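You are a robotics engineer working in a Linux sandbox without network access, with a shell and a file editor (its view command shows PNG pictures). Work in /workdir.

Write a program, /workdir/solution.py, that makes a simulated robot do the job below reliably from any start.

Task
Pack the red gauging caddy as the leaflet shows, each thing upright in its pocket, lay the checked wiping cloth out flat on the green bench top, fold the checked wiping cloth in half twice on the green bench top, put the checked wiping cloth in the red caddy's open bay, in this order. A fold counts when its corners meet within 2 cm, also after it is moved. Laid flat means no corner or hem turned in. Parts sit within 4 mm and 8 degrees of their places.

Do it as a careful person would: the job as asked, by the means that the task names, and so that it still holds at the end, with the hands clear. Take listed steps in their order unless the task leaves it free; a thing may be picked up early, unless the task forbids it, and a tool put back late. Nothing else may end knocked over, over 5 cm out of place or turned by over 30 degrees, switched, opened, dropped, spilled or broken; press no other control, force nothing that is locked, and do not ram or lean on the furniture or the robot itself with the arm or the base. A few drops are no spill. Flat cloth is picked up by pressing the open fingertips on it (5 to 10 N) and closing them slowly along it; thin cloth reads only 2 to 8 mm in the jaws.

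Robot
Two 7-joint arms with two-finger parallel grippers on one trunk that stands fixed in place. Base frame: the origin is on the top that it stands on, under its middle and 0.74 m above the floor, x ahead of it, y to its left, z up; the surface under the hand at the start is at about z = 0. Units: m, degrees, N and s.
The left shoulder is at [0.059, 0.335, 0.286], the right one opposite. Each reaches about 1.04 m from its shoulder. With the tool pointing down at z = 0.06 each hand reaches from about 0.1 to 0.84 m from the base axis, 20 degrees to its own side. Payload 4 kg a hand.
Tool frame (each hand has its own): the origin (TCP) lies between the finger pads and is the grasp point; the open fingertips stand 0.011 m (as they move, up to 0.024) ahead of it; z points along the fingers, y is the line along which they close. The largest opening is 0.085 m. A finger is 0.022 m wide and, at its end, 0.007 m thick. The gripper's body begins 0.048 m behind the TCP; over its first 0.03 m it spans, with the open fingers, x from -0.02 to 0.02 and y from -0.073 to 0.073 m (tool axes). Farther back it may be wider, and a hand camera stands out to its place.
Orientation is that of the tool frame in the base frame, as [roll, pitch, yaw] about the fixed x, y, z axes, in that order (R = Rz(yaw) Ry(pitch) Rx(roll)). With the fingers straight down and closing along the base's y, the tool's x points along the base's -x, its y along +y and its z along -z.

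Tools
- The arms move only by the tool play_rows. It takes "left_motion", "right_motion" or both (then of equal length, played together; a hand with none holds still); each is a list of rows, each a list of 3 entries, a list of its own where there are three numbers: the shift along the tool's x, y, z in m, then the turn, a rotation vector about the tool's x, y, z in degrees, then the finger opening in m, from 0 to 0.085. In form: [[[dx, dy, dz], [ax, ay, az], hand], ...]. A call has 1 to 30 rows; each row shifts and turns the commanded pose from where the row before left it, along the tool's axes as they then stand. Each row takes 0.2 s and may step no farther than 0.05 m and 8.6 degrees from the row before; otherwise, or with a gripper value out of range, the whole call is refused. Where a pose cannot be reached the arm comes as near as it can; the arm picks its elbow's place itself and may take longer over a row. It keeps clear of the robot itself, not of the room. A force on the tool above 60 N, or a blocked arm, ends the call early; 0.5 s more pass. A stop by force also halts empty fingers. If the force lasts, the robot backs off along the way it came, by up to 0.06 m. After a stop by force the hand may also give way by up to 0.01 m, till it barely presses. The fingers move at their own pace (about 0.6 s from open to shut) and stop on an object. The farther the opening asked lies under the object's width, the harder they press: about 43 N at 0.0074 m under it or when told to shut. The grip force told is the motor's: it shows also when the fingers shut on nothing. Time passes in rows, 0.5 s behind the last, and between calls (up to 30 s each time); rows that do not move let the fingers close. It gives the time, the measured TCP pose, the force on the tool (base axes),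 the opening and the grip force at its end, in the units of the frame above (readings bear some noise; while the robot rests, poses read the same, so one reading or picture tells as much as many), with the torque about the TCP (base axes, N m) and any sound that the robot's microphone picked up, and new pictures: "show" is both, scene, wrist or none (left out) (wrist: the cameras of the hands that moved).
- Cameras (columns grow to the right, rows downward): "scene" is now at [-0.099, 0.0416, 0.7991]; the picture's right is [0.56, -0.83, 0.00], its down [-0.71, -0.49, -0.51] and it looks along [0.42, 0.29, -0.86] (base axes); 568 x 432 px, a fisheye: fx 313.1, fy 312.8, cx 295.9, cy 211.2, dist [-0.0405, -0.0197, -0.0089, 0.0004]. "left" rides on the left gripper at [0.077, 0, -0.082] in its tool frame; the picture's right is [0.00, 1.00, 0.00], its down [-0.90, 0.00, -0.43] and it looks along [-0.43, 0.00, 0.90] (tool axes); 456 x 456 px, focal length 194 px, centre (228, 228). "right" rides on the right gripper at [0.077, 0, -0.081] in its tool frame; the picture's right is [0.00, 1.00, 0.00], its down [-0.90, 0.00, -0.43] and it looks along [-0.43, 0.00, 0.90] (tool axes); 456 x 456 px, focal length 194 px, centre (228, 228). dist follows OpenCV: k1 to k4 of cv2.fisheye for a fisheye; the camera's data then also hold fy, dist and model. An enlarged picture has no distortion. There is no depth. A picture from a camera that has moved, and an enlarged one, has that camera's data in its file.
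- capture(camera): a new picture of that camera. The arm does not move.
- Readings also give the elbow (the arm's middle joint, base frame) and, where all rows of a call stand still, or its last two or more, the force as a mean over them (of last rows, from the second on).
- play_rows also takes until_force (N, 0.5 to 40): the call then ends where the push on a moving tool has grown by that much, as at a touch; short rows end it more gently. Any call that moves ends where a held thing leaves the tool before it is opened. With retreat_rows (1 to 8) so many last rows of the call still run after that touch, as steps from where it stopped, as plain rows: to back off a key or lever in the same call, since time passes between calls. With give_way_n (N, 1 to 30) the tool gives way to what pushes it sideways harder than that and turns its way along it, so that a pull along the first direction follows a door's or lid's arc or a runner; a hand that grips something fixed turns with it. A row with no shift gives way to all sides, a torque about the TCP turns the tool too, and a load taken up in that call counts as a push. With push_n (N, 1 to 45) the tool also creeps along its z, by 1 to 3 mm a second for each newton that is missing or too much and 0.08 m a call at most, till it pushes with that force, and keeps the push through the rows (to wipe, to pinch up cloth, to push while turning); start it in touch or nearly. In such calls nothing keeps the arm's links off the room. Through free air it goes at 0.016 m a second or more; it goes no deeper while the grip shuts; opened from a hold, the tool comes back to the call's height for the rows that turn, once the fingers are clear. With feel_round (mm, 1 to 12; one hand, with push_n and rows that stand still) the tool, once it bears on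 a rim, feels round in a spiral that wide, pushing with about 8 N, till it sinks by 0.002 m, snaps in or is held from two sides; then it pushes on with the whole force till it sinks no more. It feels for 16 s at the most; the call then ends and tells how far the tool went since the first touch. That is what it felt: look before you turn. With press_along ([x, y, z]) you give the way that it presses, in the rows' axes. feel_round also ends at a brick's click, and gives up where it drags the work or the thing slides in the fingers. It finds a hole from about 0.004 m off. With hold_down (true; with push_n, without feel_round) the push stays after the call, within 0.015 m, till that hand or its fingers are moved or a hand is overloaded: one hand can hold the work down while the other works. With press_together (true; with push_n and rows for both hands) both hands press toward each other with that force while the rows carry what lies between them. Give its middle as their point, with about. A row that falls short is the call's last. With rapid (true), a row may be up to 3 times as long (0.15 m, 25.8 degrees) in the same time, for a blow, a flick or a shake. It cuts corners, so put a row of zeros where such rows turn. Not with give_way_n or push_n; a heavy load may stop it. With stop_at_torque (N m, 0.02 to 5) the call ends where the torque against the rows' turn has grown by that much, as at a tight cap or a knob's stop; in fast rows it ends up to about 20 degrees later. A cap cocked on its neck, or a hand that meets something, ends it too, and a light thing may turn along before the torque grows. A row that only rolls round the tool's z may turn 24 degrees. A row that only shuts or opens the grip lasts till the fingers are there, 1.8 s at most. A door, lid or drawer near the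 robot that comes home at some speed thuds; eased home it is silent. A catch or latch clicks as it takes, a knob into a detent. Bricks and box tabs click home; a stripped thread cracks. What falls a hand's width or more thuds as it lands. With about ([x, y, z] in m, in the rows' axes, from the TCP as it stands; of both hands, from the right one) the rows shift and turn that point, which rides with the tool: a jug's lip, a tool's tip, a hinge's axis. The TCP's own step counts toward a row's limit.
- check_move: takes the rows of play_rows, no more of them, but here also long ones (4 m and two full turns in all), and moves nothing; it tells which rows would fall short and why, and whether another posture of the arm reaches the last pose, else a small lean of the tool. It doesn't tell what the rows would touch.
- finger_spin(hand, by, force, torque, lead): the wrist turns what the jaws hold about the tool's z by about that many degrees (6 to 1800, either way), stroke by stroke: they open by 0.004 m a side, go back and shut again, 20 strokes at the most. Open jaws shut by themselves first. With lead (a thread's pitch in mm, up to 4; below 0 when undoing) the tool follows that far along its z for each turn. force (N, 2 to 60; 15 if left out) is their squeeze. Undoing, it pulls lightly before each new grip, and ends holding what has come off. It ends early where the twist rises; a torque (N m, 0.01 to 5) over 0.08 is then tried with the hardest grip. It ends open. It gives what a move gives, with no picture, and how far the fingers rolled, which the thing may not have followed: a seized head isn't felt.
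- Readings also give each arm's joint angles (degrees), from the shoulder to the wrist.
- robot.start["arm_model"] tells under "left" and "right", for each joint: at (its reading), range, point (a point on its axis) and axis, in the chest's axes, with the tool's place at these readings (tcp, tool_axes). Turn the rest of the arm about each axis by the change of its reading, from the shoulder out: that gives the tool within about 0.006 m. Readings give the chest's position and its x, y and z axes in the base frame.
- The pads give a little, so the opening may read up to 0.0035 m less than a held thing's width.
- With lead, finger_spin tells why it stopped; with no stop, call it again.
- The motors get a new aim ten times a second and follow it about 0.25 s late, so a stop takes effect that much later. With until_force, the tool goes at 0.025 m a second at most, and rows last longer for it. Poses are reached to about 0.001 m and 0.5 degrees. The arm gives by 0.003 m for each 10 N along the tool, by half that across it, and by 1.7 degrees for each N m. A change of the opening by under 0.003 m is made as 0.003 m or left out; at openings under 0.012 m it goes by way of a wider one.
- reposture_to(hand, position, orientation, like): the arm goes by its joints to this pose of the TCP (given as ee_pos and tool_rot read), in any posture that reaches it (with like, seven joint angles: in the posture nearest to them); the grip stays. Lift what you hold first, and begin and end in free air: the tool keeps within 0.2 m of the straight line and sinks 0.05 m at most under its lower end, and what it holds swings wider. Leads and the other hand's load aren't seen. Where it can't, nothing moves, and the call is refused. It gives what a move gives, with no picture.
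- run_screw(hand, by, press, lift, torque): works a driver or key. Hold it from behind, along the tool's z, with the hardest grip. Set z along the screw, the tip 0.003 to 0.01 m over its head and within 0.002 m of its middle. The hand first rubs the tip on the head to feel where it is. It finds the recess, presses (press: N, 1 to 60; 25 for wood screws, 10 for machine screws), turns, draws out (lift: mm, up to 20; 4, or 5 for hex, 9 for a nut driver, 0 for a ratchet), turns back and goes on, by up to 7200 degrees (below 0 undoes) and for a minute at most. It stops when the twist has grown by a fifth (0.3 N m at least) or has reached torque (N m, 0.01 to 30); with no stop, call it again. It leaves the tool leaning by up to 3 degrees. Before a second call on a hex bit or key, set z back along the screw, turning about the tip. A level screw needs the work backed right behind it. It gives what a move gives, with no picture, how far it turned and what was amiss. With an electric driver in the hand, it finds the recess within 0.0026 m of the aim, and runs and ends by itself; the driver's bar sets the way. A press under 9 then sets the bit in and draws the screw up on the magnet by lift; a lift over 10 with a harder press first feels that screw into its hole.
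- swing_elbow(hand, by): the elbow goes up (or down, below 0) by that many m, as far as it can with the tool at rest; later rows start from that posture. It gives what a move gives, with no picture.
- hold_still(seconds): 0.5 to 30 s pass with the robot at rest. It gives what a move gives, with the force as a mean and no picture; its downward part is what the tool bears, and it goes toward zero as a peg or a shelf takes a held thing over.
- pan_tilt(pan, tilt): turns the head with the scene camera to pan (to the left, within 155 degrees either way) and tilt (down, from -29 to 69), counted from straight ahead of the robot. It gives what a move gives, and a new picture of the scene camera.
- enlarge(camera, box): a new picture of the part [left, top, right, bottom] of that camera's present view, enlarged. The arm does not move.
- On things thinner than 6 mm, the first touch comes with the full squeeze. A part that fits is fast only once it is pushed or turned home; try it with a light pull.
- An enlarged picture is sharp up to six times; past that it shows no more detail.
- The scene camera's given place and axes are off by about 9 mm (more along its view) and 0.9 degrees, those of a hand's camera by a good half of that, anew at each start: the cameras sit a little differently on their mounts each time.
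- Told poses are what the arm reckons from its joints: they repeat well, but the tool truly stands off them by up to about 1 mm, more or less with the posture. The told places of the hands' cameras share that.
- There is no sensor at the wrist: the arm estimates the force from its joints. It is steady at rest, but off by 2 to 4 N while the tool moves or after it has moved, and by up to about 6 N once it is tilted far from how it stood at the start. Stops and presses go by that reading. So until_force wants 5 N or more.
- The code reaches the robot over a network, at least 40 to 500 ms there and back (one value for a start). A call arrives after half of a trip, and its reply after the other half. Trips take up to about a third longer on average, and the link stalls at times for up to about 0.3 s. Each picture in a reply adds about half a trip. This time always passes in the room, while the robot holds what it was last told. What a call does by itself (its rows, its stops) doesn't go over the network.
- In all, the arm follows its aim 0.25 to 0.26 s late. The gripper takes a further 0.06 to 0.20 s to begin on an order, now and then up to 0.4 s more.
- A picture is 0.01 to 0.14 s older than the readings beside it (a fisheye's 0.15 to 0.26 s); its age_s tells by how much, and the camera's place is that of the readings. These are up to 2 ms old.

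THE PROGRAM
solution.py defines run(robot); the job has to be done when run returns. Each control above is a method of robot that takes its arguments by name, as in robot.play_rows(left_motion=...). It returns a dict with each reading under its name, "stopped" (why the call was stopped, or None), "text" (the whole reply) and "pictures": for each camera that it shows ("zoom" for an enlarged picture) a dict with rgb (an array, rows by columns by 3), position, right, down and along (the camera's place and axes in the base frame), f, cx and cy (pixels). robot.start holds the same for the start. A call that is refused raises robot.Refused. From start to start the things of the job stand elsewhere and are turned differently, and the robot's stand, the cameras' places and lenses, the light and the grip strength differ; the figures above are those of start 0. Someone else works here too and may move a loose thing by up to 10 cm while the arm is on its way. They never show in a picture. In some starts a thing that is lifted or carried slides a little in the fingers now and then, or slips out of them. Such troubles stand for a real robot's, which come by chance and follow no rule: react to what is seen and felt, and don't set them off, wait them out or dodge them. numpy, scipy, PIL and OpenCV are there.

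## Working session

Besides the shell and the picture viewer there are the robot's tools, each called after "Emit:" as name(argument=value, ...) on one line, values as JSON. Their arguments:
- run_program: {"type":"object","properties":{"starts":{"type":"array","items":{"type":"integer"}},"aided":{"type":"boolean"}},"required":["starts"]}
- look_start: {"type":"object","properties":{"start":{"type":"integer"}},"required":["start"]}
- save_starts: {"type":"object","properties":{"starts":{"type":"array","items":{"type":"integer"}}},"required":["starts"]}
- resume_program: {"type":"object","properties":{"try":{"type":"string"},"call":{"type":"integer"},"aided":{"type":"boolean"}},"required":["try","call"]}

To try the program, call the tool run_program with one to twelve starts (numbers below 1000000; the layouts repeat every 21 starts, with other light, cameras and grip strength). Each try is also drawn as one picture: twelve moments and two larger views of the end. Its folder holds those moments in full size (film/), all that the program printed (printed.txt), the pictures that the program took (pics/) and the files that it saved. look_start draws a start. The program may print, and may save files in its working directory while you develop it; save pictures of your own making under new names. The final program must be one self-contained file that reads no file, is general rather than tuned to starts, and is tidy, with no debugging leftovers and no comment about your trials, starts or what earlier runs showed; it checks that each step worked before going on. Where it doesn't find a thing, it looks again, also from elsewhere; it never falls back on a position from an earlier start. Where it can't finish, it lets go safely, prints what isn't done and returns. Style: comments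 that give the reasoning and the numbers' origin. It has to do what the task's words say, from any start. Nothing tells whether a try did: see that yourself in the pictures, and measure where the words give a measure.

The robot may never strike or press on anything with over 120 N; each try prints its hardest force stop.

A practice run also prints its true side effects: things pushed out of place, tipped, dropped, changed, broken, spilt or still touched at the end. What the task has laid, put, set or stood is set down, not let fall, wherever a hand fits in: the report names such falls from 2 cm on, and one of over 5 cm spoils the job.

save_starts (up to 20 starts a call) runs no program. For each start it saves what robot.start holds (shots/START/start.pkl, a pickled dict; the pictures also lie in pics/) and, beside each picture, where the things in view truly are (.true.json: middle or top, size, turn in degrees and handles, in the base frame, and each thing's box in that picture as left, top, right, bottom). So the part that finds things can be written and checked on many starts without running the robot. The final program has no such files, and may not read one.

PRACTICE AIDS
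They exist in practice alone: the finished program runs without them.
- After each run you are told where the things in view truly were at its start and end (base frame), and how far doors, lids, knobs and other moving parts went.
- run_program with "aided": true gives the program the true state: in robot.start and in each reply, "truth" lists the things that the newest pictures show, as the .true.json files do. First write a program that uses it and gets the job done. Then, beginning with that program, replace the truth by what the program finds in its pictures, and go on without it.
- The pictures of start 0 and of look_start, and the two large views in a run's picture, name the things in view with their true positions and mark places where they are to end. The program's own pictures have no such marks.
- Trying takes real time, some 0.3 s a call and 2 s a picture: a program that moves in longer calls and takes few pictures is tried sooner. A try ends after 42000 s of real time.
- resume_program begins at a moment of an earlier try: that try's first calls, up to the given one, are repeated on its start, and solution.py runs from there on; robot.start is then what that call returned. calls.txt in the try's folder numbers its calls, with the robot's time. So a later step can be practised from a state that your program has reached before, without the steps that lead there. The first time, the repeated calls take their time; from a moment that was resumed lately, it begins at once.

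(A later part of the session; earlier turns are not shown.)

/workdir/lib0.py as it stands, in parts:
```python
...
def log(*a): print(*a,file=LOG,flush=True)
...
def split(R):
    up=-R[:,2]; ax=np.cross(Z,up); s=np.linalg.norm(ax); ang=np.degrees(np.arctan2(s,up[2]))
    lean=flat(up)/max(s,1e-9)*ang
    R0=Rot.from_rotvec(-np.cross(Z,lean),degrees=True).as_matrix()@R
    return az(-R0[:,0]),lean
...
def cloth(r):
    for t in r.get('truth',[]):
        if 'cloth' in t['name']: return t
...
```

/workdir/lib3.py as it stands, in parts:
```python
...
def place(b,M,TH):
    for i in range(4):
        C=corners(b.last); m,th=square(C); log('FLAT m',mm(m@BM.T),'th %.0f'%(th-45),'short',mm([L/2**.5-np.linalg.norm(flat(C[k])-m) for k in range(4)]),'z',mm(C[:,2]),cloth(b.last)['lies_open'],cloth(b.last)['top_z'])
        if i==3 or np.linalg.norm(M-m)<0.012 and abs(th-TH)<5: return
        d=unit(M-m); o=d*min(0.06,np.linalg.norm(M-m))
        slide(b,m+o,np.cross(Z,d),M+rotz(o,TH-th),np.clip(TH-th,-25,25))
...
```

View /tmp/a.png

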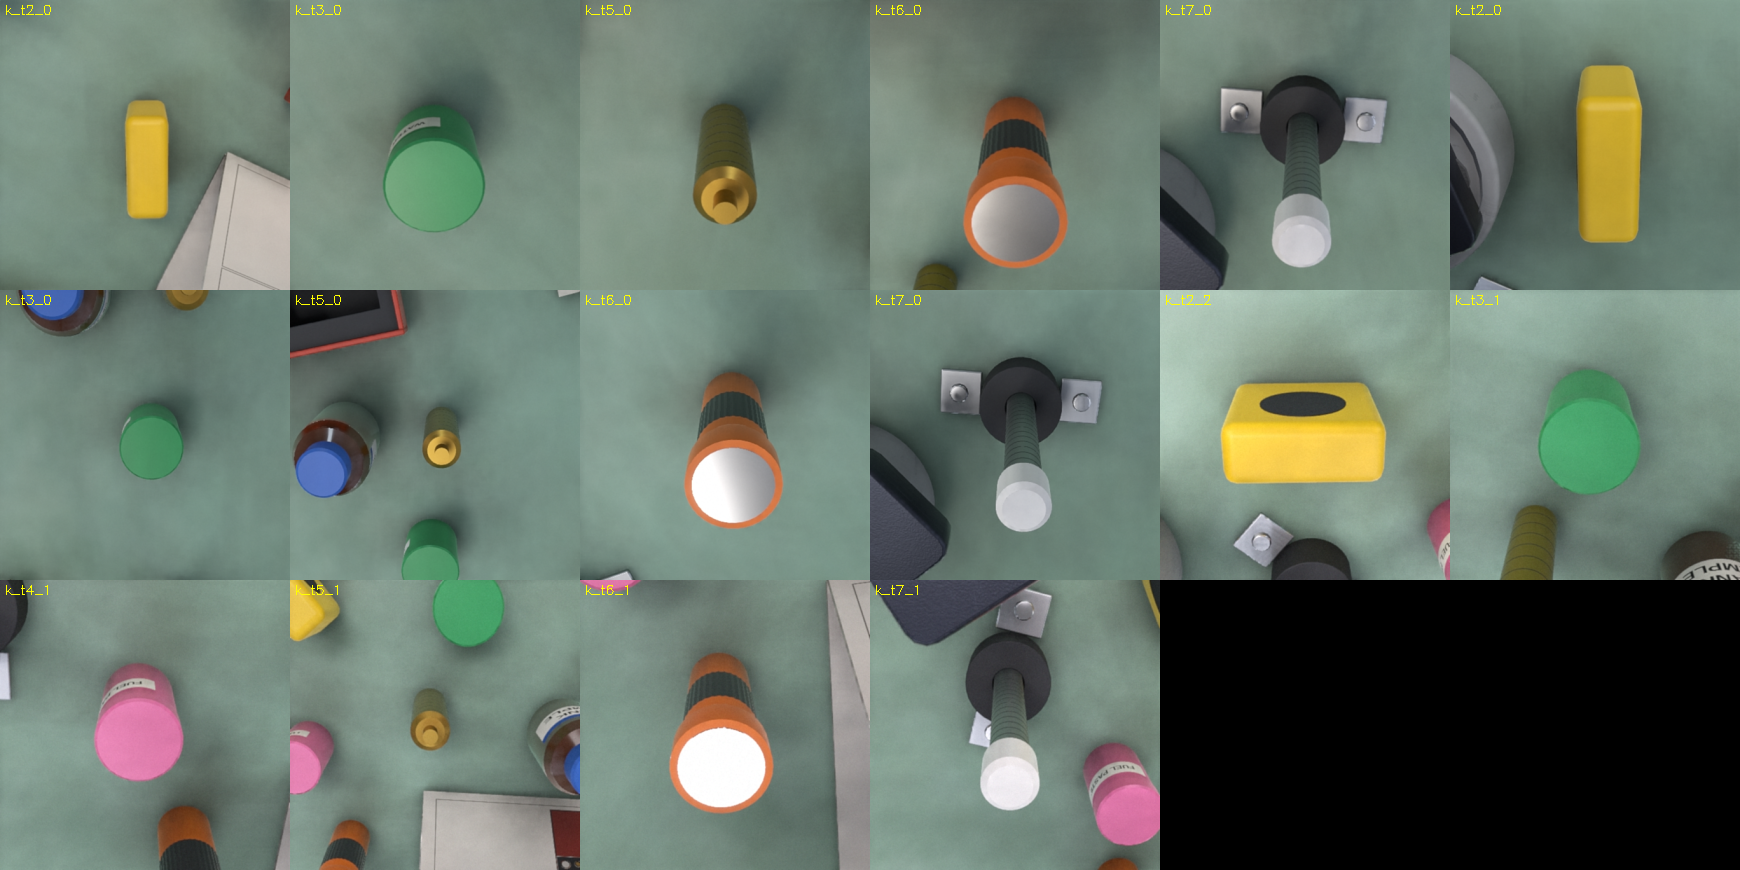

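```bash
mkdir -p /workdir/src; cd /workdir/src; cat > p0.py <<'E'
"""Pack the gauging caddy, then spread, fold and stow the wiping cloth.

Lengths are in metres and angles in degrees, in the robot's base frame unless
said otherwise. Every place is found in the pictures; only the sizes of the
things and of the robot are built in.
"""
import itertools
from dataclasses import dataclass

import cv2
import numpy as np
from scipy import ndimage
from scipy.optimize import least_squares
from scipy.spatial.transform import Rotation


class GiveUp(Exception):
    """A step has failed and cannot be put right."""


# ---------------------------------------------------------------- geometry

UP = np.array([0.0, 0.0, 1.0])
NO_LEAN = np.zeros(3)
HANDS = ("left", "right")
OTHER = {"left": "right", "right": "left"}
SHOULDER = {"left": np.array([0.059, 0.335, 0.286]),
            "right": np.array([0.059, -0.335, 0.286])}
# From the arm model: the wrist lies 0.31 behind the TCP, and the elbow's range
# keeps it 0.245 to 0.729 from the shoulder. Both ends are given a margin.
WRIST_TO_TCP = 0.31
WRIST_RANGE = (0.258, 0.703)
OPEN = 0.085


def length(v):
    return float(np.linalg.norm(v))


def unit(v):
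    return np.asarray(v, float) / length(v)


def flat(v):
    """The point or vector with its height taken away."""
    return np.array([v[0], v[1], 0.0])


def bearing(v):
    return float(np.degrees(np.arctan2(v[1], v[0])))


def towards(angle):
    """The level unit vector with that bearing."""
    return np.array([np.cos(np.radians(angle)), np.sin(np.radians(angle)), 0.0])


def wrap(angle):
    return (angle + 180) % 360 - 180


def left_of(v):
    return np.array([-v[1], v[0], 0.0])


def yawed(angle):
    """The rotation matrix about the upright axis."""
    return np.array([towards(angle), towards(angle + 90), UP]).T


def tilted(lean):
    """The rotation that tips the upright axis along `lean`, by its length."""
    return Rotation.from_rotvec(left_of(lean), degrees=True).as_matrix()


def attitude(heading, lean=NO_LEAN):
    """The tool's rotation: fingers down, its camera on the side away from
    `heading`, and then its body tipped along the level vector `lean`."""
    return tilted(lean) @ yawed(heading) @ np.diag([-1.0, 1.0, -1.0])


def heading_and_lean(rot):
    """The inverse of attitude()."""
    body = -rot[:, 2]
    spread = length(body[:2])
    lean = flat(body) / max(spread, 1e-9) * np.degrees(np.arctan2(spread, body[2]))
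    return bearing(-(tilted(-lean) @ rot)[:, 0]), lean


def wrist_turn(hand, point, heading):
    """How far the last joint stands from its stop, 0 to 360. It cannot pass
    the heading that points straight away from the arm's own base."""
    return (heading - bearing(point - SHOULDER[hand])) % 360


def wrist_distance(hand, point, rot):
    return length(point - rot[:, 2] * WRIST_TO_TCP - SHOULDER[hand])


def in_reach(hand, point, rot):
    return WRIST_RANGE[0] <= wrist_distance(hand, point, rot) <= WRIST_RANGE[1]


def lean_to_reach(hand, point):
    """The least lean, to or from the arm's base, that brings a TCP in reach."""
    outward = unit(flat(point - SHOULDER[hand]))
    for angle in sorted(range(-60, 45), key=abs):
        rot = attitude(0, outward * angle)
        if in_reach(hand, point, rot):
            return outward * angle
    return NO_LEAN


def fingertip(opening):
    """How far the fingertips stand ahead of the TCP. They swing on links of
    0.057, from 0.011 when open to 0.024 when shut."""
    return 0.024 - 0.057 * (0.995 - np.sqrt(1 - (opening / 0.114 - 0.1) ** 2))


@dataclass
class Place:
    """Where something stands: its foot's middle and its turn."""
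    at: np.ndarray
    yaw: float = 0.0

    def world(self, points):
        return np.asarray(points) @ yawed(self.yaw).T + self.at

    def local(self, points):
        return (np.asarray(points) - self.at) @ yawed(self.yaw)

    def moved(self, change):
        """This place shifted by change[:2] and turned by change[2], if given."""
        return Place(self.at + flat(change), self.yaw + sum(change[2:]))


# ---------------------------------------------------------------- pictures

class Picture:
    """A picture with its camera's place, corrected by the mount's error: a
    shift and a rotation vector (radians) in the axes of `carrier`."""

    def __init__(self, data, carrier, error):
        self.data = data
        self.rgb = data["rgb"].astype(np.float32)
        self.carrier = carrier
        self.correct(error)

    def correct(self, error):
        data = self.data
        twist = Rotation.from_rotvec(self.carrier @ error[3:]).as_matrix()
        self.eye = np.array(data["position"]) + self.carrier @ error[:3]
        self.axes = np.array([data["right"], data["down"], data["along"]]) @ twist.T

    def pixel(self, points):
        """Column and row of points; whole numbers are the pixels' middles."""
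        data = self.data
        seen = (points - self.eye) @ self.axes.T
        if data.get("model") == "fisheye":
            radius = np.maximum(np.hypot(seen[..., 0], seen[..., 1]), 1e-9)
            angle = np.arctan2(radius, seen[..., 2])
            bend = 1 + sum(k * angle ** (2 * i + 2) for i, k in enumerate(data["dist"]))
            # Beyond 1.1 rad the lens formula folds back into the picture.
            scale = np.where(angle < 1.1, angle * bend / radius, 1e6)
        else:
            scale = 1 / np.maximum(seen[..., 2], 1e-6)
        focal = [data["f"], data.get("fy", data["f"])]
        return seen[..., :2] * scale[..., None] * focal + [data["cx"] - 0.5, data["cy"] - 0.5]

    def on_level(self, pixels, height):
        """Where the rays of pixels meet a level (for pictures without distortion)."""
        data = self.data
        slope = (pixels + 0.5 - [data["cx"], data["cy"]]) / data["f"]
        rays = slope @ self.axes[:2] + self.axes[2]
        return self.eye + rays * ((height - self.eye[2]) / rays[..., 2])[..., None]


def tones(rgb):
    """Lightness, warmth and greenness, as logarithms: exposure and colour cast
    then only add a constant to each."""
    red, green, blue = np.moveaxis(np.log(rgb + 4), -1, 0)
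    return np.stack([green, (red - blue) / 2, green - (red + blue) / 2], -1)


BENCH_GREEN = 0.14  # the bench top's greenness next to white


class TopView:
    """A picture redrawn on a level plane, as a map with square cells. Taller
    things appear as the shadows that a lamp at the camera would cast."""

    def __init__(self, picture, centre, half, cell, height=0.0):
        self.eye, self.cell, self.height = picture.eye, cell, height
        self.origin = flat(centre) - [half, half, -height]
        size = int(2 * half / cell) + 1
        self.grid = self.points(np.dstack(np.meshgrid(np.arange(size), np.arange(size))))
        source = picture.pixel(self.grid).astype(np.float32)
        limit = np.array(picture.rgb.shape[1::-1]) - 1
        self.seen = ((source >= 0) & (source <= limit)).all(-1)
        self.rgb = cv2.remap(picture.rgb, np.clip(source, -9, 9999), None, cv2.INTER_LINEAR)
        # The bench top serves as the grey card for exposure and colour cast.
        raw = tones(cv2.GaussianBlur(self.rgb, (0, 0), 0.8))
        sample = tones(cv2.blur(picture.rgb, (5, 5))[::4, ::4]).reshape(-1, 3)
        bench = ((sample[:, 0] > 4.0) & (abs(sample[:, 1] + 0.04) < 0.14)
                 & (abs(sample[:, 2] - 0.16) < 0.08))
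        card = np.median(sample[bench], 0) if bench.sum() > 50 else [4.9, -0.04, BENCH_GREEN]
        self.light, self.warm, self.green = np.moveaxis(raw - card + [0, 0.03, BENCH_GREEN] * np.array([1, -1, 1]), -1, 0)

    def points(self, cells):
        cells = np.asarray(cells, float)
        return self.origin + self.cell * np.concatenate([cells, cells[..., :1] * 0], -1)

    def cells(self, points):
        """The cells that hide, or are hidden by, points at any height."""
        rays = points - self.eye
        stretch = (self.height - self.eye[2]) / np.minimum(rays[..., 2:], -1e-3)
        return (self.eye + rays * stretch - self.origin)[..., :2] / self.cell

    def read(self, layer, points, outside=0.0):
        cells = self.cells(points)
        return ndimage.map_coordinates(layer.astype(np.float32), [cells[..., 1], cells[..., 0]],
                                       order=1, cval=outside)

    def coloured(self, hue, span, strength):
        """Cells whose hue (0 orange, 90 green, 180 blue) is that, and strong enough."""
        off = wrap(np.degrees(np.arctan2(self.green, self.warm)) - hue)
        return self.seen & (abs(off) < span) & (np.hypot(self.green, self.warm) > strength)

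    def bench(self):
        return (self.seen & (abs(self.green - BENCH_GREEN) < 0.075) & (abs(self.warm + 0.03) < 0.1)
                & (self.light > -0.9))

    def disc(self, diameter):
        size = 2 * max(1, round(diameter / self.cell / 2)) + 1
        return cv2.getStructuringElement(cv2.MORPH_ELLIPSE, (size, size))

    def opened(self, mask, diameter):
        """The mask without its parts narrower than that."""
        return cv2.morphologyEx(mask.astype(np.uint8), cv2.MORPH_OPEN, self.disc(diameter)) > 0

    def closed(self, mask, diameter):
        """The mask with its gaps narrower than that filled."""
        return cv2.morphologyEx(mask.astype(np.uint8), cv2.MORPH_CLOSE, self.disc(diameter)) > 0

    def silhouette(self, points):
        """The mask of the cells that a convex body covers."""
        mask = np.zeros(self.seen.shape, np.uint8)
        corners = np.clip(hull(self.cells(points)), -30000, 30000)
        return cv2.fillConvexPoly(mask, np.round(corners).astype(np.int32), 1) > 0

    def blobs(self, mask, least_area):
        """The outlines of a mask's connected parts, as cells, largest first."""
        found, _ = cv2.findContours(mask.astype(np.uint8), cv2.RETR_EXTERNAL, cv2.CHAIN_APPROX_SIMPLE)
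        found = [c[:, 0].astype(np.float32) for c in found
                 if cv2.contourArea(c) * self.cell ** 2 > least_area]
        return sorted(found, key=cv2.contourArea, reverse=True)


def hull(cells):
    return cv2.convexHull(np.asarray(cells, np.float32))[:, 0]


def clipped(outline, window):
    """The part of a convex outline that lies in a convex window."""
    area, part = cv2.intersectConvexConvex(outline, window)
    return part[:, 0] if area > 0 else outline


def overlap(one, other):
    """The shared area of two convex outlines over the area that either covers."""
    shared, _ = cv2.intersectConvexConvex(one, other)
    return shared / max(cv2.contourArea(one) + cv2.contourArea(other) - shared, 1e-9)


COMPASS = np.array([towards(a)[:2] for a in range(0, 360, 10)]).T


def fit_outline(view, blob, points, start, turns, tolerance, window=None):
    """Shift (and turn) a convex body until its silhouette reaches as far as the
    blob in every direction. Directions that are off by more than the tolerance
    count little, so a part may be hidden. Gives the place and the overlap."""
    reach = (blob @ COMPASS).max(0) + 0.5

    def outline(change):
        cells = view.cells(start.moved(change).world(points))
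        return cells if window is None else clipped(hull(cells), window)

    def misfit(change):
        return ((outline(change) @ COMPASS).max(0) - reach) * view.cell

    steps = np.array([0.0002, 0.0002, 0.2][:2 + turns])
    change = np.zeros(len(steps))
    for softness in (8, 4, 2, 1, 1, 1):
        error = misfit(change)
        slopes = np.array([misfit(change + step) - error for step in np.diag(steps)]).T
        weight = 1 / np.hypot(1, error / (tolerance * softness))
        change = change - steps * np.linalg.lstsq(slopes * weight[:, None], error * weight, rcond=1e-3)[0]
    return start.moved(change), overlap(hull(outline(change)), hull(blob))
E
cat > p2.py <<'E'


# ---------------------------------------------------------------- the rigid things

def rings(*profile):
    """Points on a turned body, from pairs of radius and height."""
    return np.array([towards(a) * r + UP * z for r, z in profile for a in range(0, 360, 15)])


def block(size, rounding=0.0):
    """Points on a box that stands on the origin, with rounded edges."""
    signs = np.array(list(itertools.product((-1, 1), repeat=3)))
    core = signs * (np.array(size) / 2 - rounding) + UP * size[2] / 2
    ball = [unit(v) for v in itertools.product((-1, 0, 1), repeat=3) if any(v)]
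    return np.unique((core[:, None] + rounding * np.array(ball)).reshape(-1, 3), axis=0)


@dataclass(frozen=True, eq=False)
class Kind:
    """One sort of thing; the sizes are measured from close pictures."""
    name: str
    tiers: tuple       # radius and top of the cylinders that enclose it, from the foot up
    painted: np.ndarray  # points on the part that has the tell-tale colour
    colour: tuple      # its hue, the span allowed round it, and its least strength
    gap: float         # the widest label or band that interrupts that colour
    grips: tuple       # heights for the fingertips and the widths there, best first
    round: bool = True

    @property
    def height(self):
        return self.tiers[-1][1]


BOTTLE = Kind("dip bottle", ((0.023, 0.076), (0.014, 0.095)),
              rings((0.01375, 0.079), (0.01375, 0.094), (0.013, 0.095)), (184, 30, 0.28), 0,
              ((0.042, 0.045), (0.052, 0.045), (0.080, 0.0275)))
TAPE = Kind("dip tape", ((0.031, 0.064),), block((0.024, 0.060, 0.064), 0.004), (35, 20, 0.5), 0,
            ((0.038, 0.024),), round=False)
GREEN_TUB = Kind("water paste tub", ((0.0195, 0.052),),
                 rings((0.018, 0), (0.019, 0.001), (0.0195, 0.051), (0.0185, 0.052)), (104, 22, 0.33), 0.008,
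                 ((0.036, 0.039),))
PINK_TUB = Kind("fuel paste tub", ((0.0165, 0.058),),
                rings((0.015, 0), (0.016, 0.001), (0.0165, 0.057), (0.0155, 0.058)), (-70, 22, 0.24), 0.008,
                ((0.037, 0.033),))
WEIGHT = Kind("dip weight", ((0.011, 0.088),),
              rings((0.010, 0), (0.011, 0.001), (0.011, 0.072), (0.0045, 0.088)), (35, 28, 0.27), 0.004,
              ((0.048, 0.022), (0.060, 0.022)))
TORCH = Kind("safety torch", ((0.0135, 0.07), (0.016, 0.096)),
             rings((0.0125, 0), (0.0133, 0.001), (0.016, 0.076), (0.016, 0.096)), (0, 17, 0.4), 0.02,
             ((0.070, 0.032),))
THERMOMETER = Kind("cased thermometer", ((0.007, 0.12), (0.009, 0.136)),
                   rings((0.009, 0.121), (0.009, 0.134), (0.0075, 0.136)), None, 0,
                   ((0.108, 0.018),))
# The thermometer starts in a black holder that is screwed to the bench.
HOLDER_RADIUS, HOLDER_HEIGHT, HOLDER_FLOOR = 0.0225, 0.05, 0.004

# The caddy's own x runs across it and its y from the pockets to the open bay.
CADDY_SIZE = (0.202, 0.344, 0.038)
CADDY_FLOOR, BLOCK_TOP = 0.004, 0.035
BLOCK_MIDDLE = np.array([0.0, -0.097, BLOCK_TOP])
BAY_MIDDLE = np.array([0.0, 0.071, 0.0])
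# The leaflet's steps in their order: what goes where, and the pocket's width.
POCKETS = [(BOTTLE, (0.068, -0.134), 0.0467), (BOTTLE, (0.006, -0.134), 0.0467),
           (TAPE, (-0.072, -0.130), 0.0248), (GREEN_TUB, (0.070, -0.060), 0.0386),
           (PINK_TUB, (0.018, -0.060), 0.0326), (WEIGHT, (-0.028, -0.054), 0.0224),
           (TORCH, (-0.070, -0.058), 0.0274), (THERMOMETER, (-0.031, -0.098), 0.0144)]
SLOT_LENGTH = 0.0607
# The leaflet stands like a tent, its ridge along its own x.
LEAFLET_SIZE = (0.42, 0.193, 0.265)
LEAFLET = np.array([[x * 0.21, y, z] for x in (-1, 1) for y, z in ((-0.0965, 0), (0, 0.265), (0.0965, 0))])


@dataclass
class Bench:
    """The bench top: u runs along it away from the robot, v across it to the
    left, where its edge is free. Both count from the base frame's origin."""
    yaw: float
    near: float
    far: float
    wall: float
    edge: float

    @property
    def u(self):
        return towards(self.yaw)

    @property
    def v(self):
        return towards(self.yaw + 90)

    def at(self, u, v, z=0.0):
        return self.u * u + self.v * v + UP * z

    def corners(self, inset=0.0):
        return np.array([self.at(u, v) for u in (self.near + inset, self.far - inset)
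                         for v in (self.wall + inset, self.edge - inset)])


def find_bench(picture):
    """The rectangle round the green that lies about the robot."""
    view = TopView(picture, np.array([0.35, 0.3, 0.0]), 1.0, 0.004)
    parts = view.blobs(view.opened(view.bench(), 0.03), 0.01)
    if not parts:
        return None
    # Arms and things cut the top into pieces; green farther off is something else.
    whole = parts[0]
    for part in parts[1:]:
        if np.linalg.norm(part[:, None] - whole[None], axis=2).min() * view.cell < 0.15:
            whole = np.vstack([whole, part])
    box = view.points(cv2.boxPoints(cv2.minAreaRect(whole)))
    side = max(box[1] - box[0], box[2] - box[1], key=length)
    side = unit(side) * np.sign(side @ box.mean(0))
    along, across = box @ side, box @ left_of(side)
    return Bench(bearing(side), along.min(), along.max(), across.min(), across.max())


def find_caddy(view):
    """The caddy from its red outline; its pockets are at the dark end."""
    red = view.closed(view.coloured(-28, 20, 0.4), 0.012)
    best = (None, 0.7)
    for blob in view.blobs(red, 0.01):
        blob = hull(blob)
        middle = view.points(cv2.minAreaRect(blob)[0])
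        for yaw in range(0, 180, 30):
            best = max(best, fit_outline(view, blob, block(CADDY_SIZE), Place(middle, yaw), True, 0.002),
                       key=lambda fit: fit[1])
    if best[0] is None:
        return None
    patch = BLOCK_MIDDLE + rings((0.03, 0), (0.05, 0))
    ways = [best[0], best[0].moved([0, 0, 180])]
    return min(ways, key=lambda place: view.read(red, place.world(patch)).mean())


def find_leaflet(view, bench):
    """The leaflet from the paper that hides the bench. Behind it is a wall of
    the same shade, so only the part in front of the bench top is compared."""
    top = bench.corners(0.02)
    paper = (view.seen & view.silhouette(top) & (view.green < 0.06) & (view.light > -0.1)
             & (np.hypot(view.green, view.warm) < 0.16))
    best = (None, 0.75)
    for blob in view.blobs(view.opened(view.closed(view.opened(paper, 0.008), 0.02), 0.04), 0.04):
        blob = hull(blob)
        for turn in (-30, 0, 30):
            start = Place(view.points(blob.mean(0)), bench.yaw + turn)
            best = max(best, fit_outline(view, blob, LEAFLET, start, True, 0.005, hull(view.cells(top))),
                       key=lambda fit: fit[1])
    return best[0]


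def sightings(view, kind, foot=0.0, hidden_below=0.0):
    """All places where something of this kind seems to stand upright with its
    foot at that height, each with its overlap, best first."""
    if kind.colour is None:
        mask = view.seen & (view.light > 0.2) & (np.hypot(view.green, view.warm) < 0.11)
    else:
        mask = view.coloured(*kind.colour)
    mask = view.opened(mask, 0.002)
    if kind.gap:
        mask = view.closed(mask, kind.gap)
    points = kind.painted.copy()
    points[:, 2] = np.maximum(points[:, 2], hidden_below - foot)
    middle = foot + (points[:, 2].min() + points[:, 2].max()) / 2
    found = []
    for blob in view.blobs(mask, 0.00012)[:12]:
        blob = hull(blob)
        ray = view.points((blob.min(0) + blob.max(0)) / 2) - view.eye
        at = flat(view.eye + ray * (middle - view.eye[2]) / ray[2]) + UP * foot
        fits = [fit_outline(view, blob, points, Place(at, yaw), not kind.round, 0.0007)
                for yaw in ((0,) if kind.round else (0, 45, 90, 135))]
        found.append(max(fits, key=lambda fit: fit[1]))
    return sorted(found, key=lambda fit: -fit[1])
E
cd ..; cat > vt.py <<'E'
# offline helpers for vision tests
import json,pickle,glob,sys,time
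src=''.join(open('/workdir/src/%s.py'%n).read() for n in sys.argv[1].split(',')) if False else None
def load(*names):
    g={}
    exec(compile(''.join(open('/workdir/src/%s.py'%n).read() for n in names),'/tmp/all.py','exec'),g); open('/tmp/all.py','w').write(''.join(open('/workdir/src/%s.py'%n).read() for n in names)); return g
E
cat > t1.py <<'E'
from vt import *
globals().update(load('p0','p2')); np.set_printoptions(precision=1,suppress=True,linewidth=200)
M=pickle.load(open('/tmp/M.pkl','rb')) if glob.glob('/tmp/M.pkl') else {}
print(M.keys())
KINDS=[BOTTLE,TAPE,GREEN_TUB,PINK_TUB,WEIGHT,TORCH,THERMOMETER]
for n in(2,12,14):
    for d in map(json.loads,open('runs/022_start%d/data.jsonl'%n)):
        f=d['file']; c=dict(d['cam'],rgb=cv2.imread('runs/022_start%d/'%n+f)[:,:,::-1]); T=d['truth']
        pic=Picture(c,np.array(d['pose'][1]) if d['pose'] else np.eye(3),M.get((n,d['hand']),np.zeros(6)))
        if f=='k_scene.png':
            t=time.time(); b=find_bench(pic); v=TopView(pic,b.at(.6,-.07),.75,.0025); cad=find_caddy(v); lf=find_leaflet(v,b); tt={x['name']:x for x in T}
            print(b,cad,lf,tt['leaflet']['centre'],tt['leaflet']['yaw'],time.time()-t); T0=T
        elif f in('k_scene1.png',) or f[:3] in('k_t',):
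            t=time.time()
            if f[:3]=='k_t':
                things=[x for x in T0 if 'foot_top_z' in x and x['size'][0]<.1]; ks=[k for k in KINDS if k.name==things[int(f[3])]['name']]
                v=TopView(pic,pic.on_level(np.array([228,228.]),0),.09,.0004)
            else: ks=KINDS; v=TopView(pic,np.array([.2,.07,0]),.33,.001)
            for k in ks:
                s=sightings(v,k,.004*(k is THERMOMETER)); P=[x for x in T0 if x['name']==k.name]
                print(n,f,k.name[-8:],[(str(min(((p.at-x['centre'])[:2]*1000 for x in P),key=length)),round(o,2))+(() if k.round else (round(wrap(2*(p.yaw-P[0]['yaw']))/2),)) for p,o in s[:3]],round(time.time()-t,2))
E
python t1.py
```

```text
dict_keys([(2, 'left'), (2, 'right'), (12, 'left'), (12, 'right'), (14, 'left'), (14, 'right')])Traceback (most recent call last):
  File "/workdir/t1.py", line 12, in <module>
    print(b,cad,lf,tt['leaflet']['centre'],tt['leaflet']['yaw'],time.time()-t); T0=T
                   ~~^^^^^^^^^^^
KeyError: 'leaflet'
```

```bash
cd /workdir; python - <<'E'
import re
s=open('t1.py').read()
s=s.replace("T=d['truth']","T=T0=json.load(open('shots/%d/pics/000_scene.true.json'%n))['things']")
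open('t1.py','w').write(s)
E
python t1.py
```

```text
dict_keys([(2, 'left'), (2, 'right'), (12, 'left'), (12, 'right'), (14, 'left'), (14, 'right')])
Bench(yaw=45.0, near=np.float64(-0.2078893073520992), far=np.float64(1.260064284074428), wall=np.float64(-0.41436457377531694), edge=np.float64(0.29274220741123075)) None Place(at=array([0.5, 0.1, 0. ]), yaw=np.float64(32.12974001511323)) [0.489, 0.114, 0.133] -136.0 0.1313154697418213
2 k_scene1.png p bottle [('[2.6 8.3]', 0.95)] 0.08
2 k_scene1.png dip tape [('[7.3 5.7]', 0.81, 4), ('[124.4  24.1]', 0.13, 21)] 0.1
2 k_scene1.png aste tub [('[4.7 5.9]', 0.97)] 0.11
2 k_scene1.png aste tub [('[8.1 7.3]', 0.87)] 0.12
2 k_scene1.png p weight [('[6.4 7.6]', 0.86), ('[-105.7   -1.3]', 0.42)] 0.14
2 k_scene1.png ty torch [('[9.5 7.9]', 0.56)] 0.16
2 k_scene1.png rmometer [('[7.6 7.3]', 0.84), ('[292.6 152.4]', 0.42), ('[266.  115.9]', 0.28)] 0.17
2 k_t0_0.png p bottle [('[-0.1 -0.9]', 0.96)] 0.02
2 k_t0_1.png p bottle [('[ 0.  -1.4]', 0.97)] 0.02
2 k_t2_0.png dip tape [('[-0.  -0.5]', 0.96, 1)] 0.03
2 k_t2_2.png dip tape [('[ 0.1 -1.5]', 0.98, 1)] 0.03
2 k_t3_0.png aste tub [('[-0.2 -1. ]', 0.98)] 0.03
2 k_t3_1.png aste tub [('[ 0.9 -1.3]', 0.98)] 0.03
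2 k_t4_0.png aste tub [('[-0.4 -1.5]', 0.98)] 0.03
2 k_t4_1.png aste tub [('[ 1. -2.]', 0.97)] 0.03
2 k_t5_0.png p weight [('[-0.6 -1.8]', 0.68), ('[-71.1  -7.1]', 0.4)] 0.03
2 k_t5_1.png p weight [('[ 1.4 -1.8]', 0.67)] 0.03
2 k_t6_0.png ty torch [('[ 0.1 -0.7]', 0.86)] 0.04
2 k_t6_1.png ty torch [('[ 1.1 -1.7]', 0.94)] 0.05
2 k_t7_0.png rmometer [('[-0.5 -1.1]', 0.94), ('[33.2  6.3]', 0.35), ('[10.9 44.2]', 0.17)] 0.03
2 k_t7_1.png rmometer [('[ 0.1 -0.8]', 0.71)] 0.02
Bench(yaw=-43.468391107030534, near=np.float64(-0.2539532885966541), far=np.float64(0.5144690140295188), wall=np.float64(0.5906276501915195), edge=np.float64(1.2907686615402891)) None None [0.553, 0.225, 0.133] -133.0 0.0945277214050293
12 k_scene1.png p bottle [('[ 17.1 -13.3]', 0.94), ('[ 25.2 -19.6]', 0.94)] 0.05
12 k_scene1.png dip tape [('[ 22.3 -13.5]', 0.9, 0), ('[-131.2   77. ]', 0.13, 52)] 0.07
12 k_scene1.png aste tub [('[ 20.2 -19. ]', 0.95)] 0.09
12 k_scene1.png aste tub [('[16.2 -8.8]', 0.57)] 0.1
12 k_scene1.png p weight [('[17.1 -9.6]', 0.89), ('[190.9 -72.1]', 0.41)] 0.11
12 k_scene1.png ty torch [('[ 19.5 -10.1]', 0.66)] 0.13
12 k_scene1.png rmometer [('[ 13.9 -13. ]', 0.92), ('[281.6 214.2]', 0.66), ('[-224.9   72.8]', 0.59)] 0.14
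12 k_t0_0.png p bottle [('[-1.   0.8]', 0.96)] 0.03
12 k_t0_1.png p bottle [('[-0.4  0.4]', 0.96)] 0.02
12 k_t1_0.png p bottle [('[-1.3 -0.7]', 0.93)] 0.02
12 k_t1_1.png p bottle [('[ 1.1 -0.8]', 0.95)] 0.03
12 k_t2_0.png dip tape [('[-0.4  0.8]', 0.96, 1)] 0.03
12 k_t2_1.png dip tape [('[-0.6  0.5]', 0.96, 2)] 0.03
12 k_t3_0.png aste tub [('[-1.6  0.5]', 0.98)] 0.03
12 k_t3_1.png aste tub [('[ 0.6 -0.4]', 0.98)] 0.03
12 k_t5_0.png p weight [('[-1.6 -0.1]', 0.91)] 0.03
12 k_t5_1.png p weight [('[1.  0.1]', 0.91), ('[36.  29.2]', 0.15)] 0.03
12 k_t6_0.png ty torch [('[-1.9  0.4]', 0.98)] 0.04
12 k_t6_1.png ty torch [('[0.9 0.1]', 0.98)] 0.04
12 k_t7_0.png rmometer [('[-2.4 -0.2]', 0.9)] 0.02
12 k_t7_1.png rmometer [('[ 0.8 -0. ]', 0.92), ('[-23.6  -3.6]', 0.14)] 0.02
Bench(yaw=45.46205546810236, near=np.float64(-0.26040065478730556), far=np.float64(1.2424489161839476), wall=np.float64(-0.4262461308692595), edge=np.float64(0.29440922700952804)) None Place(at=array([0.6, 0.2, 0. ]), yaw=np.float64(40.63157425389642)) [0.593, 0.222, 0.133] -128.0 0.10879349708557129
14 k_scene1.png p bottle [('[-8.8 -2.8]', 0.97)] 0.06
14 k_scene1.png dip tape [('[-5.8 -2. ]', 0.79, 4), ('[258.   44.9]', 0.24, 13)] 0.08
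14 k_scene1.png aste tub [('[-8.3 -1.7]', 0.98)] 0.09
14 k_scene1.png aste tub [('[-7.8 -2.6]', 0.9)] 0.1
14 k_scene1.png p weight [('[-8.3 -1.5]', 0.9), ('[-269.5  -39.8]', 0.32), ('[ -31.6 -182.8]', 0.16)] 0.12
14 k_scene1.png ty torch [('[-7.5 -1.9]', 0.61)] 0.13
14 k_scene1.png rmometer [('[-6.7 -2.4]', 0.93), ('[277.3 228.2]', 0.18), ('[201.  122.3]', 0.05)] 0.14
14 k_t0_0.png p bottle [('[-0.  -0.2]', 0.97)] 0.02
14 k_t0_1.png p bottle [('[ 0.7 -0.2]', 0.97)] 0.03
14 k_t2_0.png dip tape [('[0.7 0.8]', 0.96, 0)] 0.03
14 k_t2_1.png dip tape [('[0.6 0.6]', 0.98, 0)] 0.03
14 k_t3_0.png aste tub [('[0.3 1. ]', 0.99)] 0.03
14 k_t3_1.png aste tub [('[0.6 0.7]', 0.98)] 0.03
14 k_t4_1.png aste tub [('[1.5 0.6]', 0.98)] 0.03
14 k_t5_0.png p weight [('[0.1 0.3]', 0.65)] 0.03
14 k_t5_1.png p weight [('[ 1.9 -0.1]', 0.74)] 0.03
14 k_t6_0.png ty torch [('[0.3 0.4]', 0.93)] 0.04
14 k_t6_1.png ty torch [('[1.  0.2]', 0.96)] 0.04
14 k_t7_0.png rmometer [('[-0.3  0.4]', 0.96)] 0.02
14 k_t7_1.png rmometer [('[0.2 0.7]', 0.95)] 0.02
```

```bash
cd /workdir; cat > t2.py <<'E'
from vt import *
globals().update(load('p0','p2')); np.set_printoptions(precision=3,suppress=True,linewidth=200)
rows=[]
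for n in(2,12):
    D={d['file']:d for d in map(json.loads,open('runs/022_start%d/data.jsonl'%n))}
    def P(f): d=D[f]; return Picture(dict(d['cam'],rgb=cv2.imread('runs/022_start%d/'%n+f)[:,:,::-1]),np.eye(3),np.zeros(6))
    v=TopView(P('k_scene.png'),np.array([.35,.3,0]),1.0,.004); a=v.rgb.copy()
    m=np.dstack([v.coloured(-28,20,.4),v.bench(),v.seen&(v.green < 0.06) & (v.light > -0.1)& (np.hypot(v.green, v.warm) < 0.16)])*255.
    v=TopView(P('k_scene1.png'),np.array([.25,.12,0]),.25,.001); m2=np.dstack([v.coloured(*TORCH.colour)|v.coloured(*PINK_TUB.colour),v.coloured(*WEIGHT.colour),v.coloured(*PINK_TUB.colour)])*255.
    rows.append(np.hstack([a,m,v.rgb,m2]))
    for f,xy in[('k_scene0.png',[(200,130),(150,110),(380,140)])]:
        p=P(f); v=TopView(p,np.array([.25,.3,0]),.3,.001)
        for q in xy: w=p.on_level(np.array(q,float),0); print([round(float(v.read(l,w[None])[0]),2) for l in(v.light,v.warm,v.green)])
cv2.imwrite('/tmp/a.png',np.vstack(rows)[:,:,::-1])
E
python t2.py
```

```text
[-0.66, 0.44, -0.32]
[-0.84, 0.49, -0.34]
[-1.26, 0.5, -0.25]
[-0.7, 0.45, -0.34]
[0.08, -0.03, -0.01]
[-1.25, 0.54, -0.27][ WARN:0@0.698] global loadsave.cpp:1063 imwrite_ Unsupported depth image for selected encoder is fallbacked to CV_8U.
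```

View /tmp/a.png

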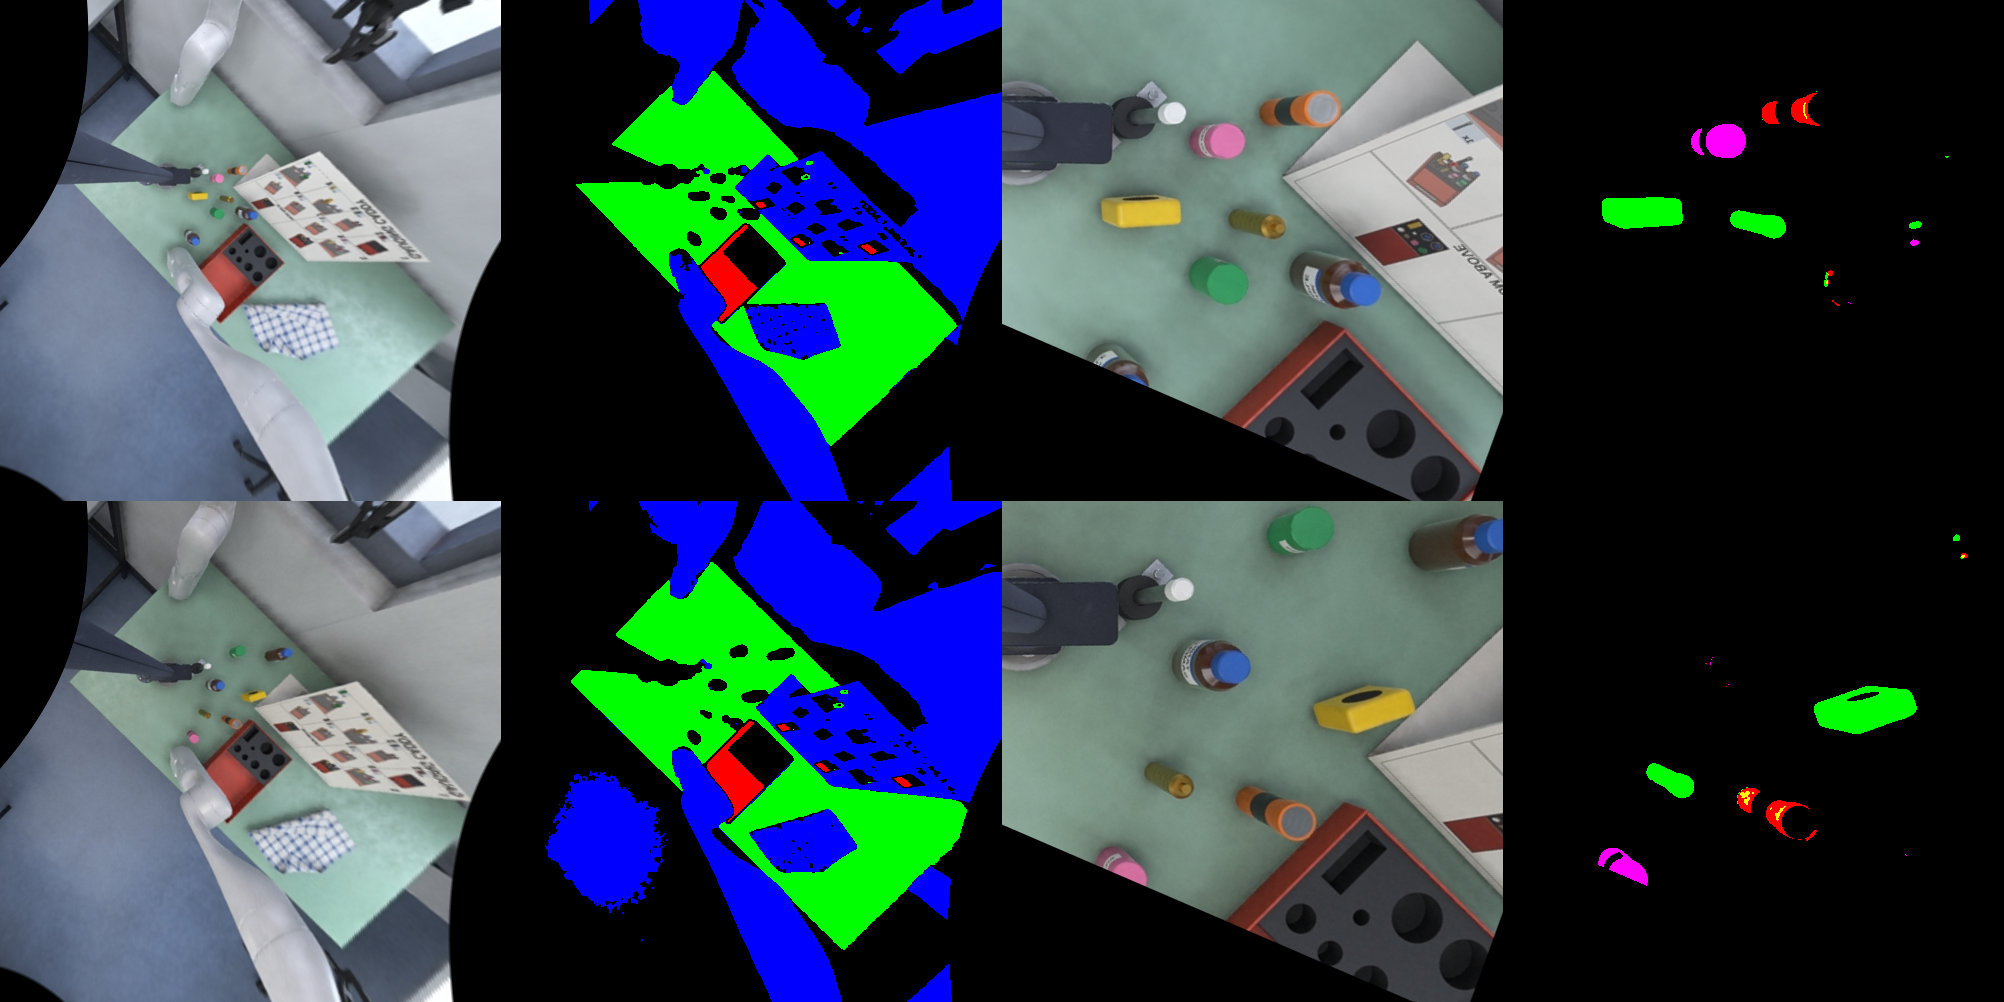

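```bash
cd /workdir; python - <<'E'
s=open('src/p2.py').read()
s=s.replace("view.cell < 0.15:","view.cell < 0.3:")
s=s.replace("# The leaflet stands like a tent, its ridge along its own x.\nLEAFLET_SIZE = (0.42, 0.193, 0.265)\n","# The leaflet is an A3 sheet on an easel; it faces its own +y and leans back.\nLEAFLET_HALF, LEAFLET_SIDE = 0.21, ((0.0965, 0.0), (-0.0375, 0.265), (-0.0965, 0.0))\n")
s=s.replace("LEAFLET = np.array([[x * 0.21, y, z] for x in (-1, 1) for y, z in ((-0.0965, 0), (0, 0.265), (0.0965, 0))])","LEAFLET = np.array([[x, y, z] for x in (-LEAFLET_HALF, LEAFLET_HALF) for y, z in LEAFLET_SIDE])")
a=s.index("def find_caddy"); b=s.index("def find_leaflet")
s=s[:a]+'''def find_caddy(view):
    """The caddy from its red bay and the dark block of pockets beside it."""
    red = view.coloured(-32, 20, 0.35)
    bays = view.blobs(view.opened(red, 0.006), 0.008)
    blocks = view.blobs(view.opened(view.seen & ~red & (view.light < -0.45), 0.07), 0.012)
    best = (None, 0.75)
    for bay, pockets in itertools.product(bays[:3], blocks[:4]):
        if cv2.contourArea(pockets) * view.cell ** 2 < 0.05:
            blob = hull(np.vstack([bay, pockets]))
            yaw = bearing(bay.mean(0) - pockets.mean(0)) - 90
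            start = Place(view.points(cv2.minAreaRect(blob)[0]), yaw)
            best = max(best, fit_outline(view, blob, block(CADDY_SIZE), start, True, 0.002),
                       key=lambda fit: fit[1])
    return best[0]


'''+s[b:]
s=s.replace("(0, 17, 0.4), 0.02","(2, 19, 0.27), 0.02").replace("(35, 28, 0.27)","(42, 26, 0.25)")
s=s.replace("    mask = view.opened(mask, 0.002)\n    if kind.gap:\n        mask = view.closed(mask, kind.gap)\n","    mask = view.closed(mask, kind.gap) if kind.gap else view.opened(mask, 0.002)\n")
open('src/p2.py','w').write(s)
s=open('src/p0.py').read()
s=s.replace("""        self.light, self.warm, self.green = np.moveaxis(raw - card + [0, 0.03, BENCH_GREEN] * np.array([1, -1, 1]), -1, 0)""","""        self.light, self.warm, self.green = np.moveaxis(raw - card + [0, BENCH_WARM, BENCH_GREEN], -1, 0)""")
s=s.replace("BENCH_GREEN = 0.14  # the bench top's greenness next to white","BENCH_WARM, BENCH_GREEN = -0.03, 0.14  # the bench top's tones next to white paper")
s=s.replace("""else [4.9, -0.04, BENCH_GREEN]""","""else [4.9, BENCH_WARM, BENCH_GREEN]""").replace("abs(sample[:, 1] + 0.04)","abs(sample[:, 1] - BENCH_WARM)").replace("abs(self.warm + 0.03)","abs(self.warm - BENCH_WARM)")
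open('src/p0.py','w').write(s)
E
python t1.py | grep -E "Bench|torch|weight" | sed 's/np.float64//g' | cut -c1-330
cat > t3.py <<'E'
from vt import *
globals().update(load('p0','p2')); np.set_printoptions(precision=0,suppress=True,linewidth=200)
for d in sorted(glob.glob('shots/*')):
    S=pickle.load(open(d+'/start.pkl','rb')); T={t['name']:t for t in json.load(open(d+'/pics/000_scene.true.json'))['things']}
    pic=Picture(S['pictures']['scene'],np.eye(3),np.zeros(6)); b=find_bench(pic); v=TopView(pic,b.at(.6,-.07),.75,.0025); c=find_caddy(v); l=find_leaflet(v,b)
    e=lambda p,n: p and ((p.at-T[n]['centre'])[:2]*1000,round(wrap(p.yaw-T[n]['yaw']+180)))
    print(d,'%.1f %.3f %.3f'%(b.yaw,b.wall,b.edge),*(e(c,'gauging caddy') or [None]),*(e(l,'leaflet') or [None]))
M=pickle.load(open('/tmp/M.pkl','rb')); D={d['file']:d for d in map(json.loads,open('runs/022_start2/data.jsonl'))}; rows=[]
for z in(0.05,.1,.15):
    r=[]
    for f in('k_scene2.png','k_w7_0.png','k_w7_1.png','k_w4_0.png','k_w2_2.png'):
        d=D[f]; p=Picture(dict(d['cam'],rgb=cv2.imread('runs/022_start2/'+f)[:,:,::-1]),np.array(d['pose'][1]) if d['pose'] else np.eye(3),M.get((2,d['hand']),np.zeros(6)))
        a=np.clip(TopView(p,np.array([0.02,0,0]),.15,.001,z).rgb*1.3,0,255).astype(np.uint8); a[::50]=255;a[:,::50]=255; r.append(a)
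    rows.append(np.hstack(r))
cv2.imwrite('/tmp/a.png',np.vstack(rows)[:,:,::-1])
E
python t3.py
```

```text
Bench(yaw=46.15732998445167, near=(-0.24326651493748508), far=(1.2549225640004136), wall=(-0.4351891286365241), edge=(0.2819421633280786)) Place(at=array([0.3, 0.4, 0. ]), yaw=(51.15501612047194)) Place(at=array([0.5, 0.1, 0. ]), yaw=(32.614474955108854)) [0.489, 0.114, 0.133] -136.0 0.15112996101379395
2 k_scene1.png p weight [('[6.3 7.6]', 0.88), ('[-105.4   -1.3]', 0.41)] 0.15
2 k_scene1.png ty torch [('[8.1 9.4]', 0.93), ('[ 69.9 175.9]', 0.06)] 0.17
2 k_t5_0.png p weight [('[-0.3 -1.6]', 0.8), ('[-71.5  -7.3]', 0.4)] 0.03
2 k_t5_1.png p weight [('[ 1.5 -1.9]', 0.84)] 0.02
2 k_t6_0.png ty torch [('[-0.1 -0.8]', 0.98)] 0.04
2 k_t6_1.png ty torch [('[ 1.1 -1.8]', 0.98)] 0.04
Bench(yaw=44.63350092104239, near=(-0.2605475843739928), far=(1.3017254618836696), wall=(-0.47459321134564897), edge=(0.2780064979290299)) Place(at=array([0.3, 0.4, 0. ]), yaw=(45.65919216637561)) Place(at=array([0.6, 0.2, 0. ]), yaw=(38.60056130010538)) [0.553, 0.225, 0.133] -133.0 0.1020362377166748
12 k_scene1.png p weight [('[17.1 -9.6]', 0.91), ('[189.  -71.3]', 0.41)] 0.12
12 k_scene1.png ty torch [('[21.1 -8.1]', 0.92), ('[ 225.5 -264.6]', 0.09)] 0.14
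12 k_t5_0.png p weight [('[-1.5 -0.1]', 0.92)] 0.02
12 k_t5_1.png p weight [('[0.9 0.1]', 0.93)] 0.02
12 k_t6_0.png ty torch [('[-2.1  0.2]', 0.98)] 0.04
12 k_t6_1.png ty torch [('[ 1.  -0.1]', 0.98)] 0.04
Bench(yaw=45.46205546810236, near=(-0.26040065478730556), far=(1.2424489161839476), wall=(-0.4262461308692595), edge=(0.29440922700952804)) Place(at=array([0.3, 0.4, 0. ]), yaw=(47.2430072192982)) Place(at=array([0.6, 0.2, 0. ]), yaw=(32.79959895663492)) [0.593, 0.222, 0.133] -128.0 0.10212278366088867
14 k_scene1.png p weight [('[-8.4 -1.6]', 0.92), ('[-267.3  -40.3]', 0.32)] 0.11
14 k_scene1.png ty torch [('[-7.2 -1.5]', 0.97), ('[-50.6 231.8]', 0.19)] 0.13
14 k_t5_0.png p weight [('[-0.1  0.2]', 0.75)] 0.03
14 k_t5_1.png p weight [('[ 1.9 -0.1]', 0.84)] 0.02
14 k_t6_0.png ty torch [('[0.2 0.5]', 0.98)] 0.04
14 k_t6_1.png ty torch [('[1.1 0.1]', 0.99)] 0.04
shots/0 44.5 -0.429 0.304 [10. 21.] 0 [  1. 671.] 40
shots/1 43.9 -0.426 0.296 [10. 10.] 0 [-69. 634.] 39
shots/10 44.7 -0.437 0.294 [49.  9.] 4 [-52. 555.] 43
shots/1003 45.4 -0.445 0.271 None [55. 12.] -21
shots/1018 45.0 -0.429 0.290 None [27. 15.] -11
shots/11 44.7 -0.463 0.274 [22. -4.] 2 [52. 12.] -15
shots/12 44.4 -0.465 0.278 None [ 48. -24.] -9
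shots/13 45.2 -0.432 0.292 None [-142.  491.] 38
shots/14 45.4 -0.428 0.294 None [-129.  542.] 27
shots/15 44.7 -0.436 0.289 [4. 2.] 1 [23. -5.] -7
shots/16 45.2 -0.434 0.288 [1. 4.] 2 [136.  80.] -28
shots/17 45.0 -0.434 0.284 [-0. -3.] 2 None
shots/19 44.7 -0.432 0.286 None None
shots/2 45.7 -0.435 0.288 None [28. 13.] -8
shots/20 45.0 -0.437 0.284 None [ 10. -16.] -19
shots/21 45.0 -0.420 0.307 [-13.   7.] 4 [133.  51.] -20
shots/22 43.3 -0.455 0.293 None [-43. 634.] 38
shots/24 44.7 -0.445 0.283 [32. -4.] 4 [41. -3.] -9
shots/39 44.6 -0.430 0.284 None [ 11. -18.] -12
shots/4 45.0 -0.423 0.293 [-5.  9.] 2 None
shots/42 45.3 -0.451 0.290 None [  3. 661.] 39
shots/45 46.0 -0.432 0.290 [-7. -9.] 8 [21. -9.] -8
shots/5 45.0 -0.451 0.279 [ 2. -9.] 2 [35. -6.] -15
shots/6 46.0 -0.452 0.301 [11. 21.] 1 [45. 26.] -14
shots/60 44.9 -0.448 0.274 [ 16. -18.] 8 [ 41. -21.] -10
shots/7 44.7 -0.415 0.297 [-4. 15.] 7 [31. 26.] -19
shots/8 45.0 -0.437 0.287 [-6. -7.] 7 [17. -8.] -7
shots/9 44.4 -0.458 0.278 [ 22. -13.] -7 [68.  0.] -18
```

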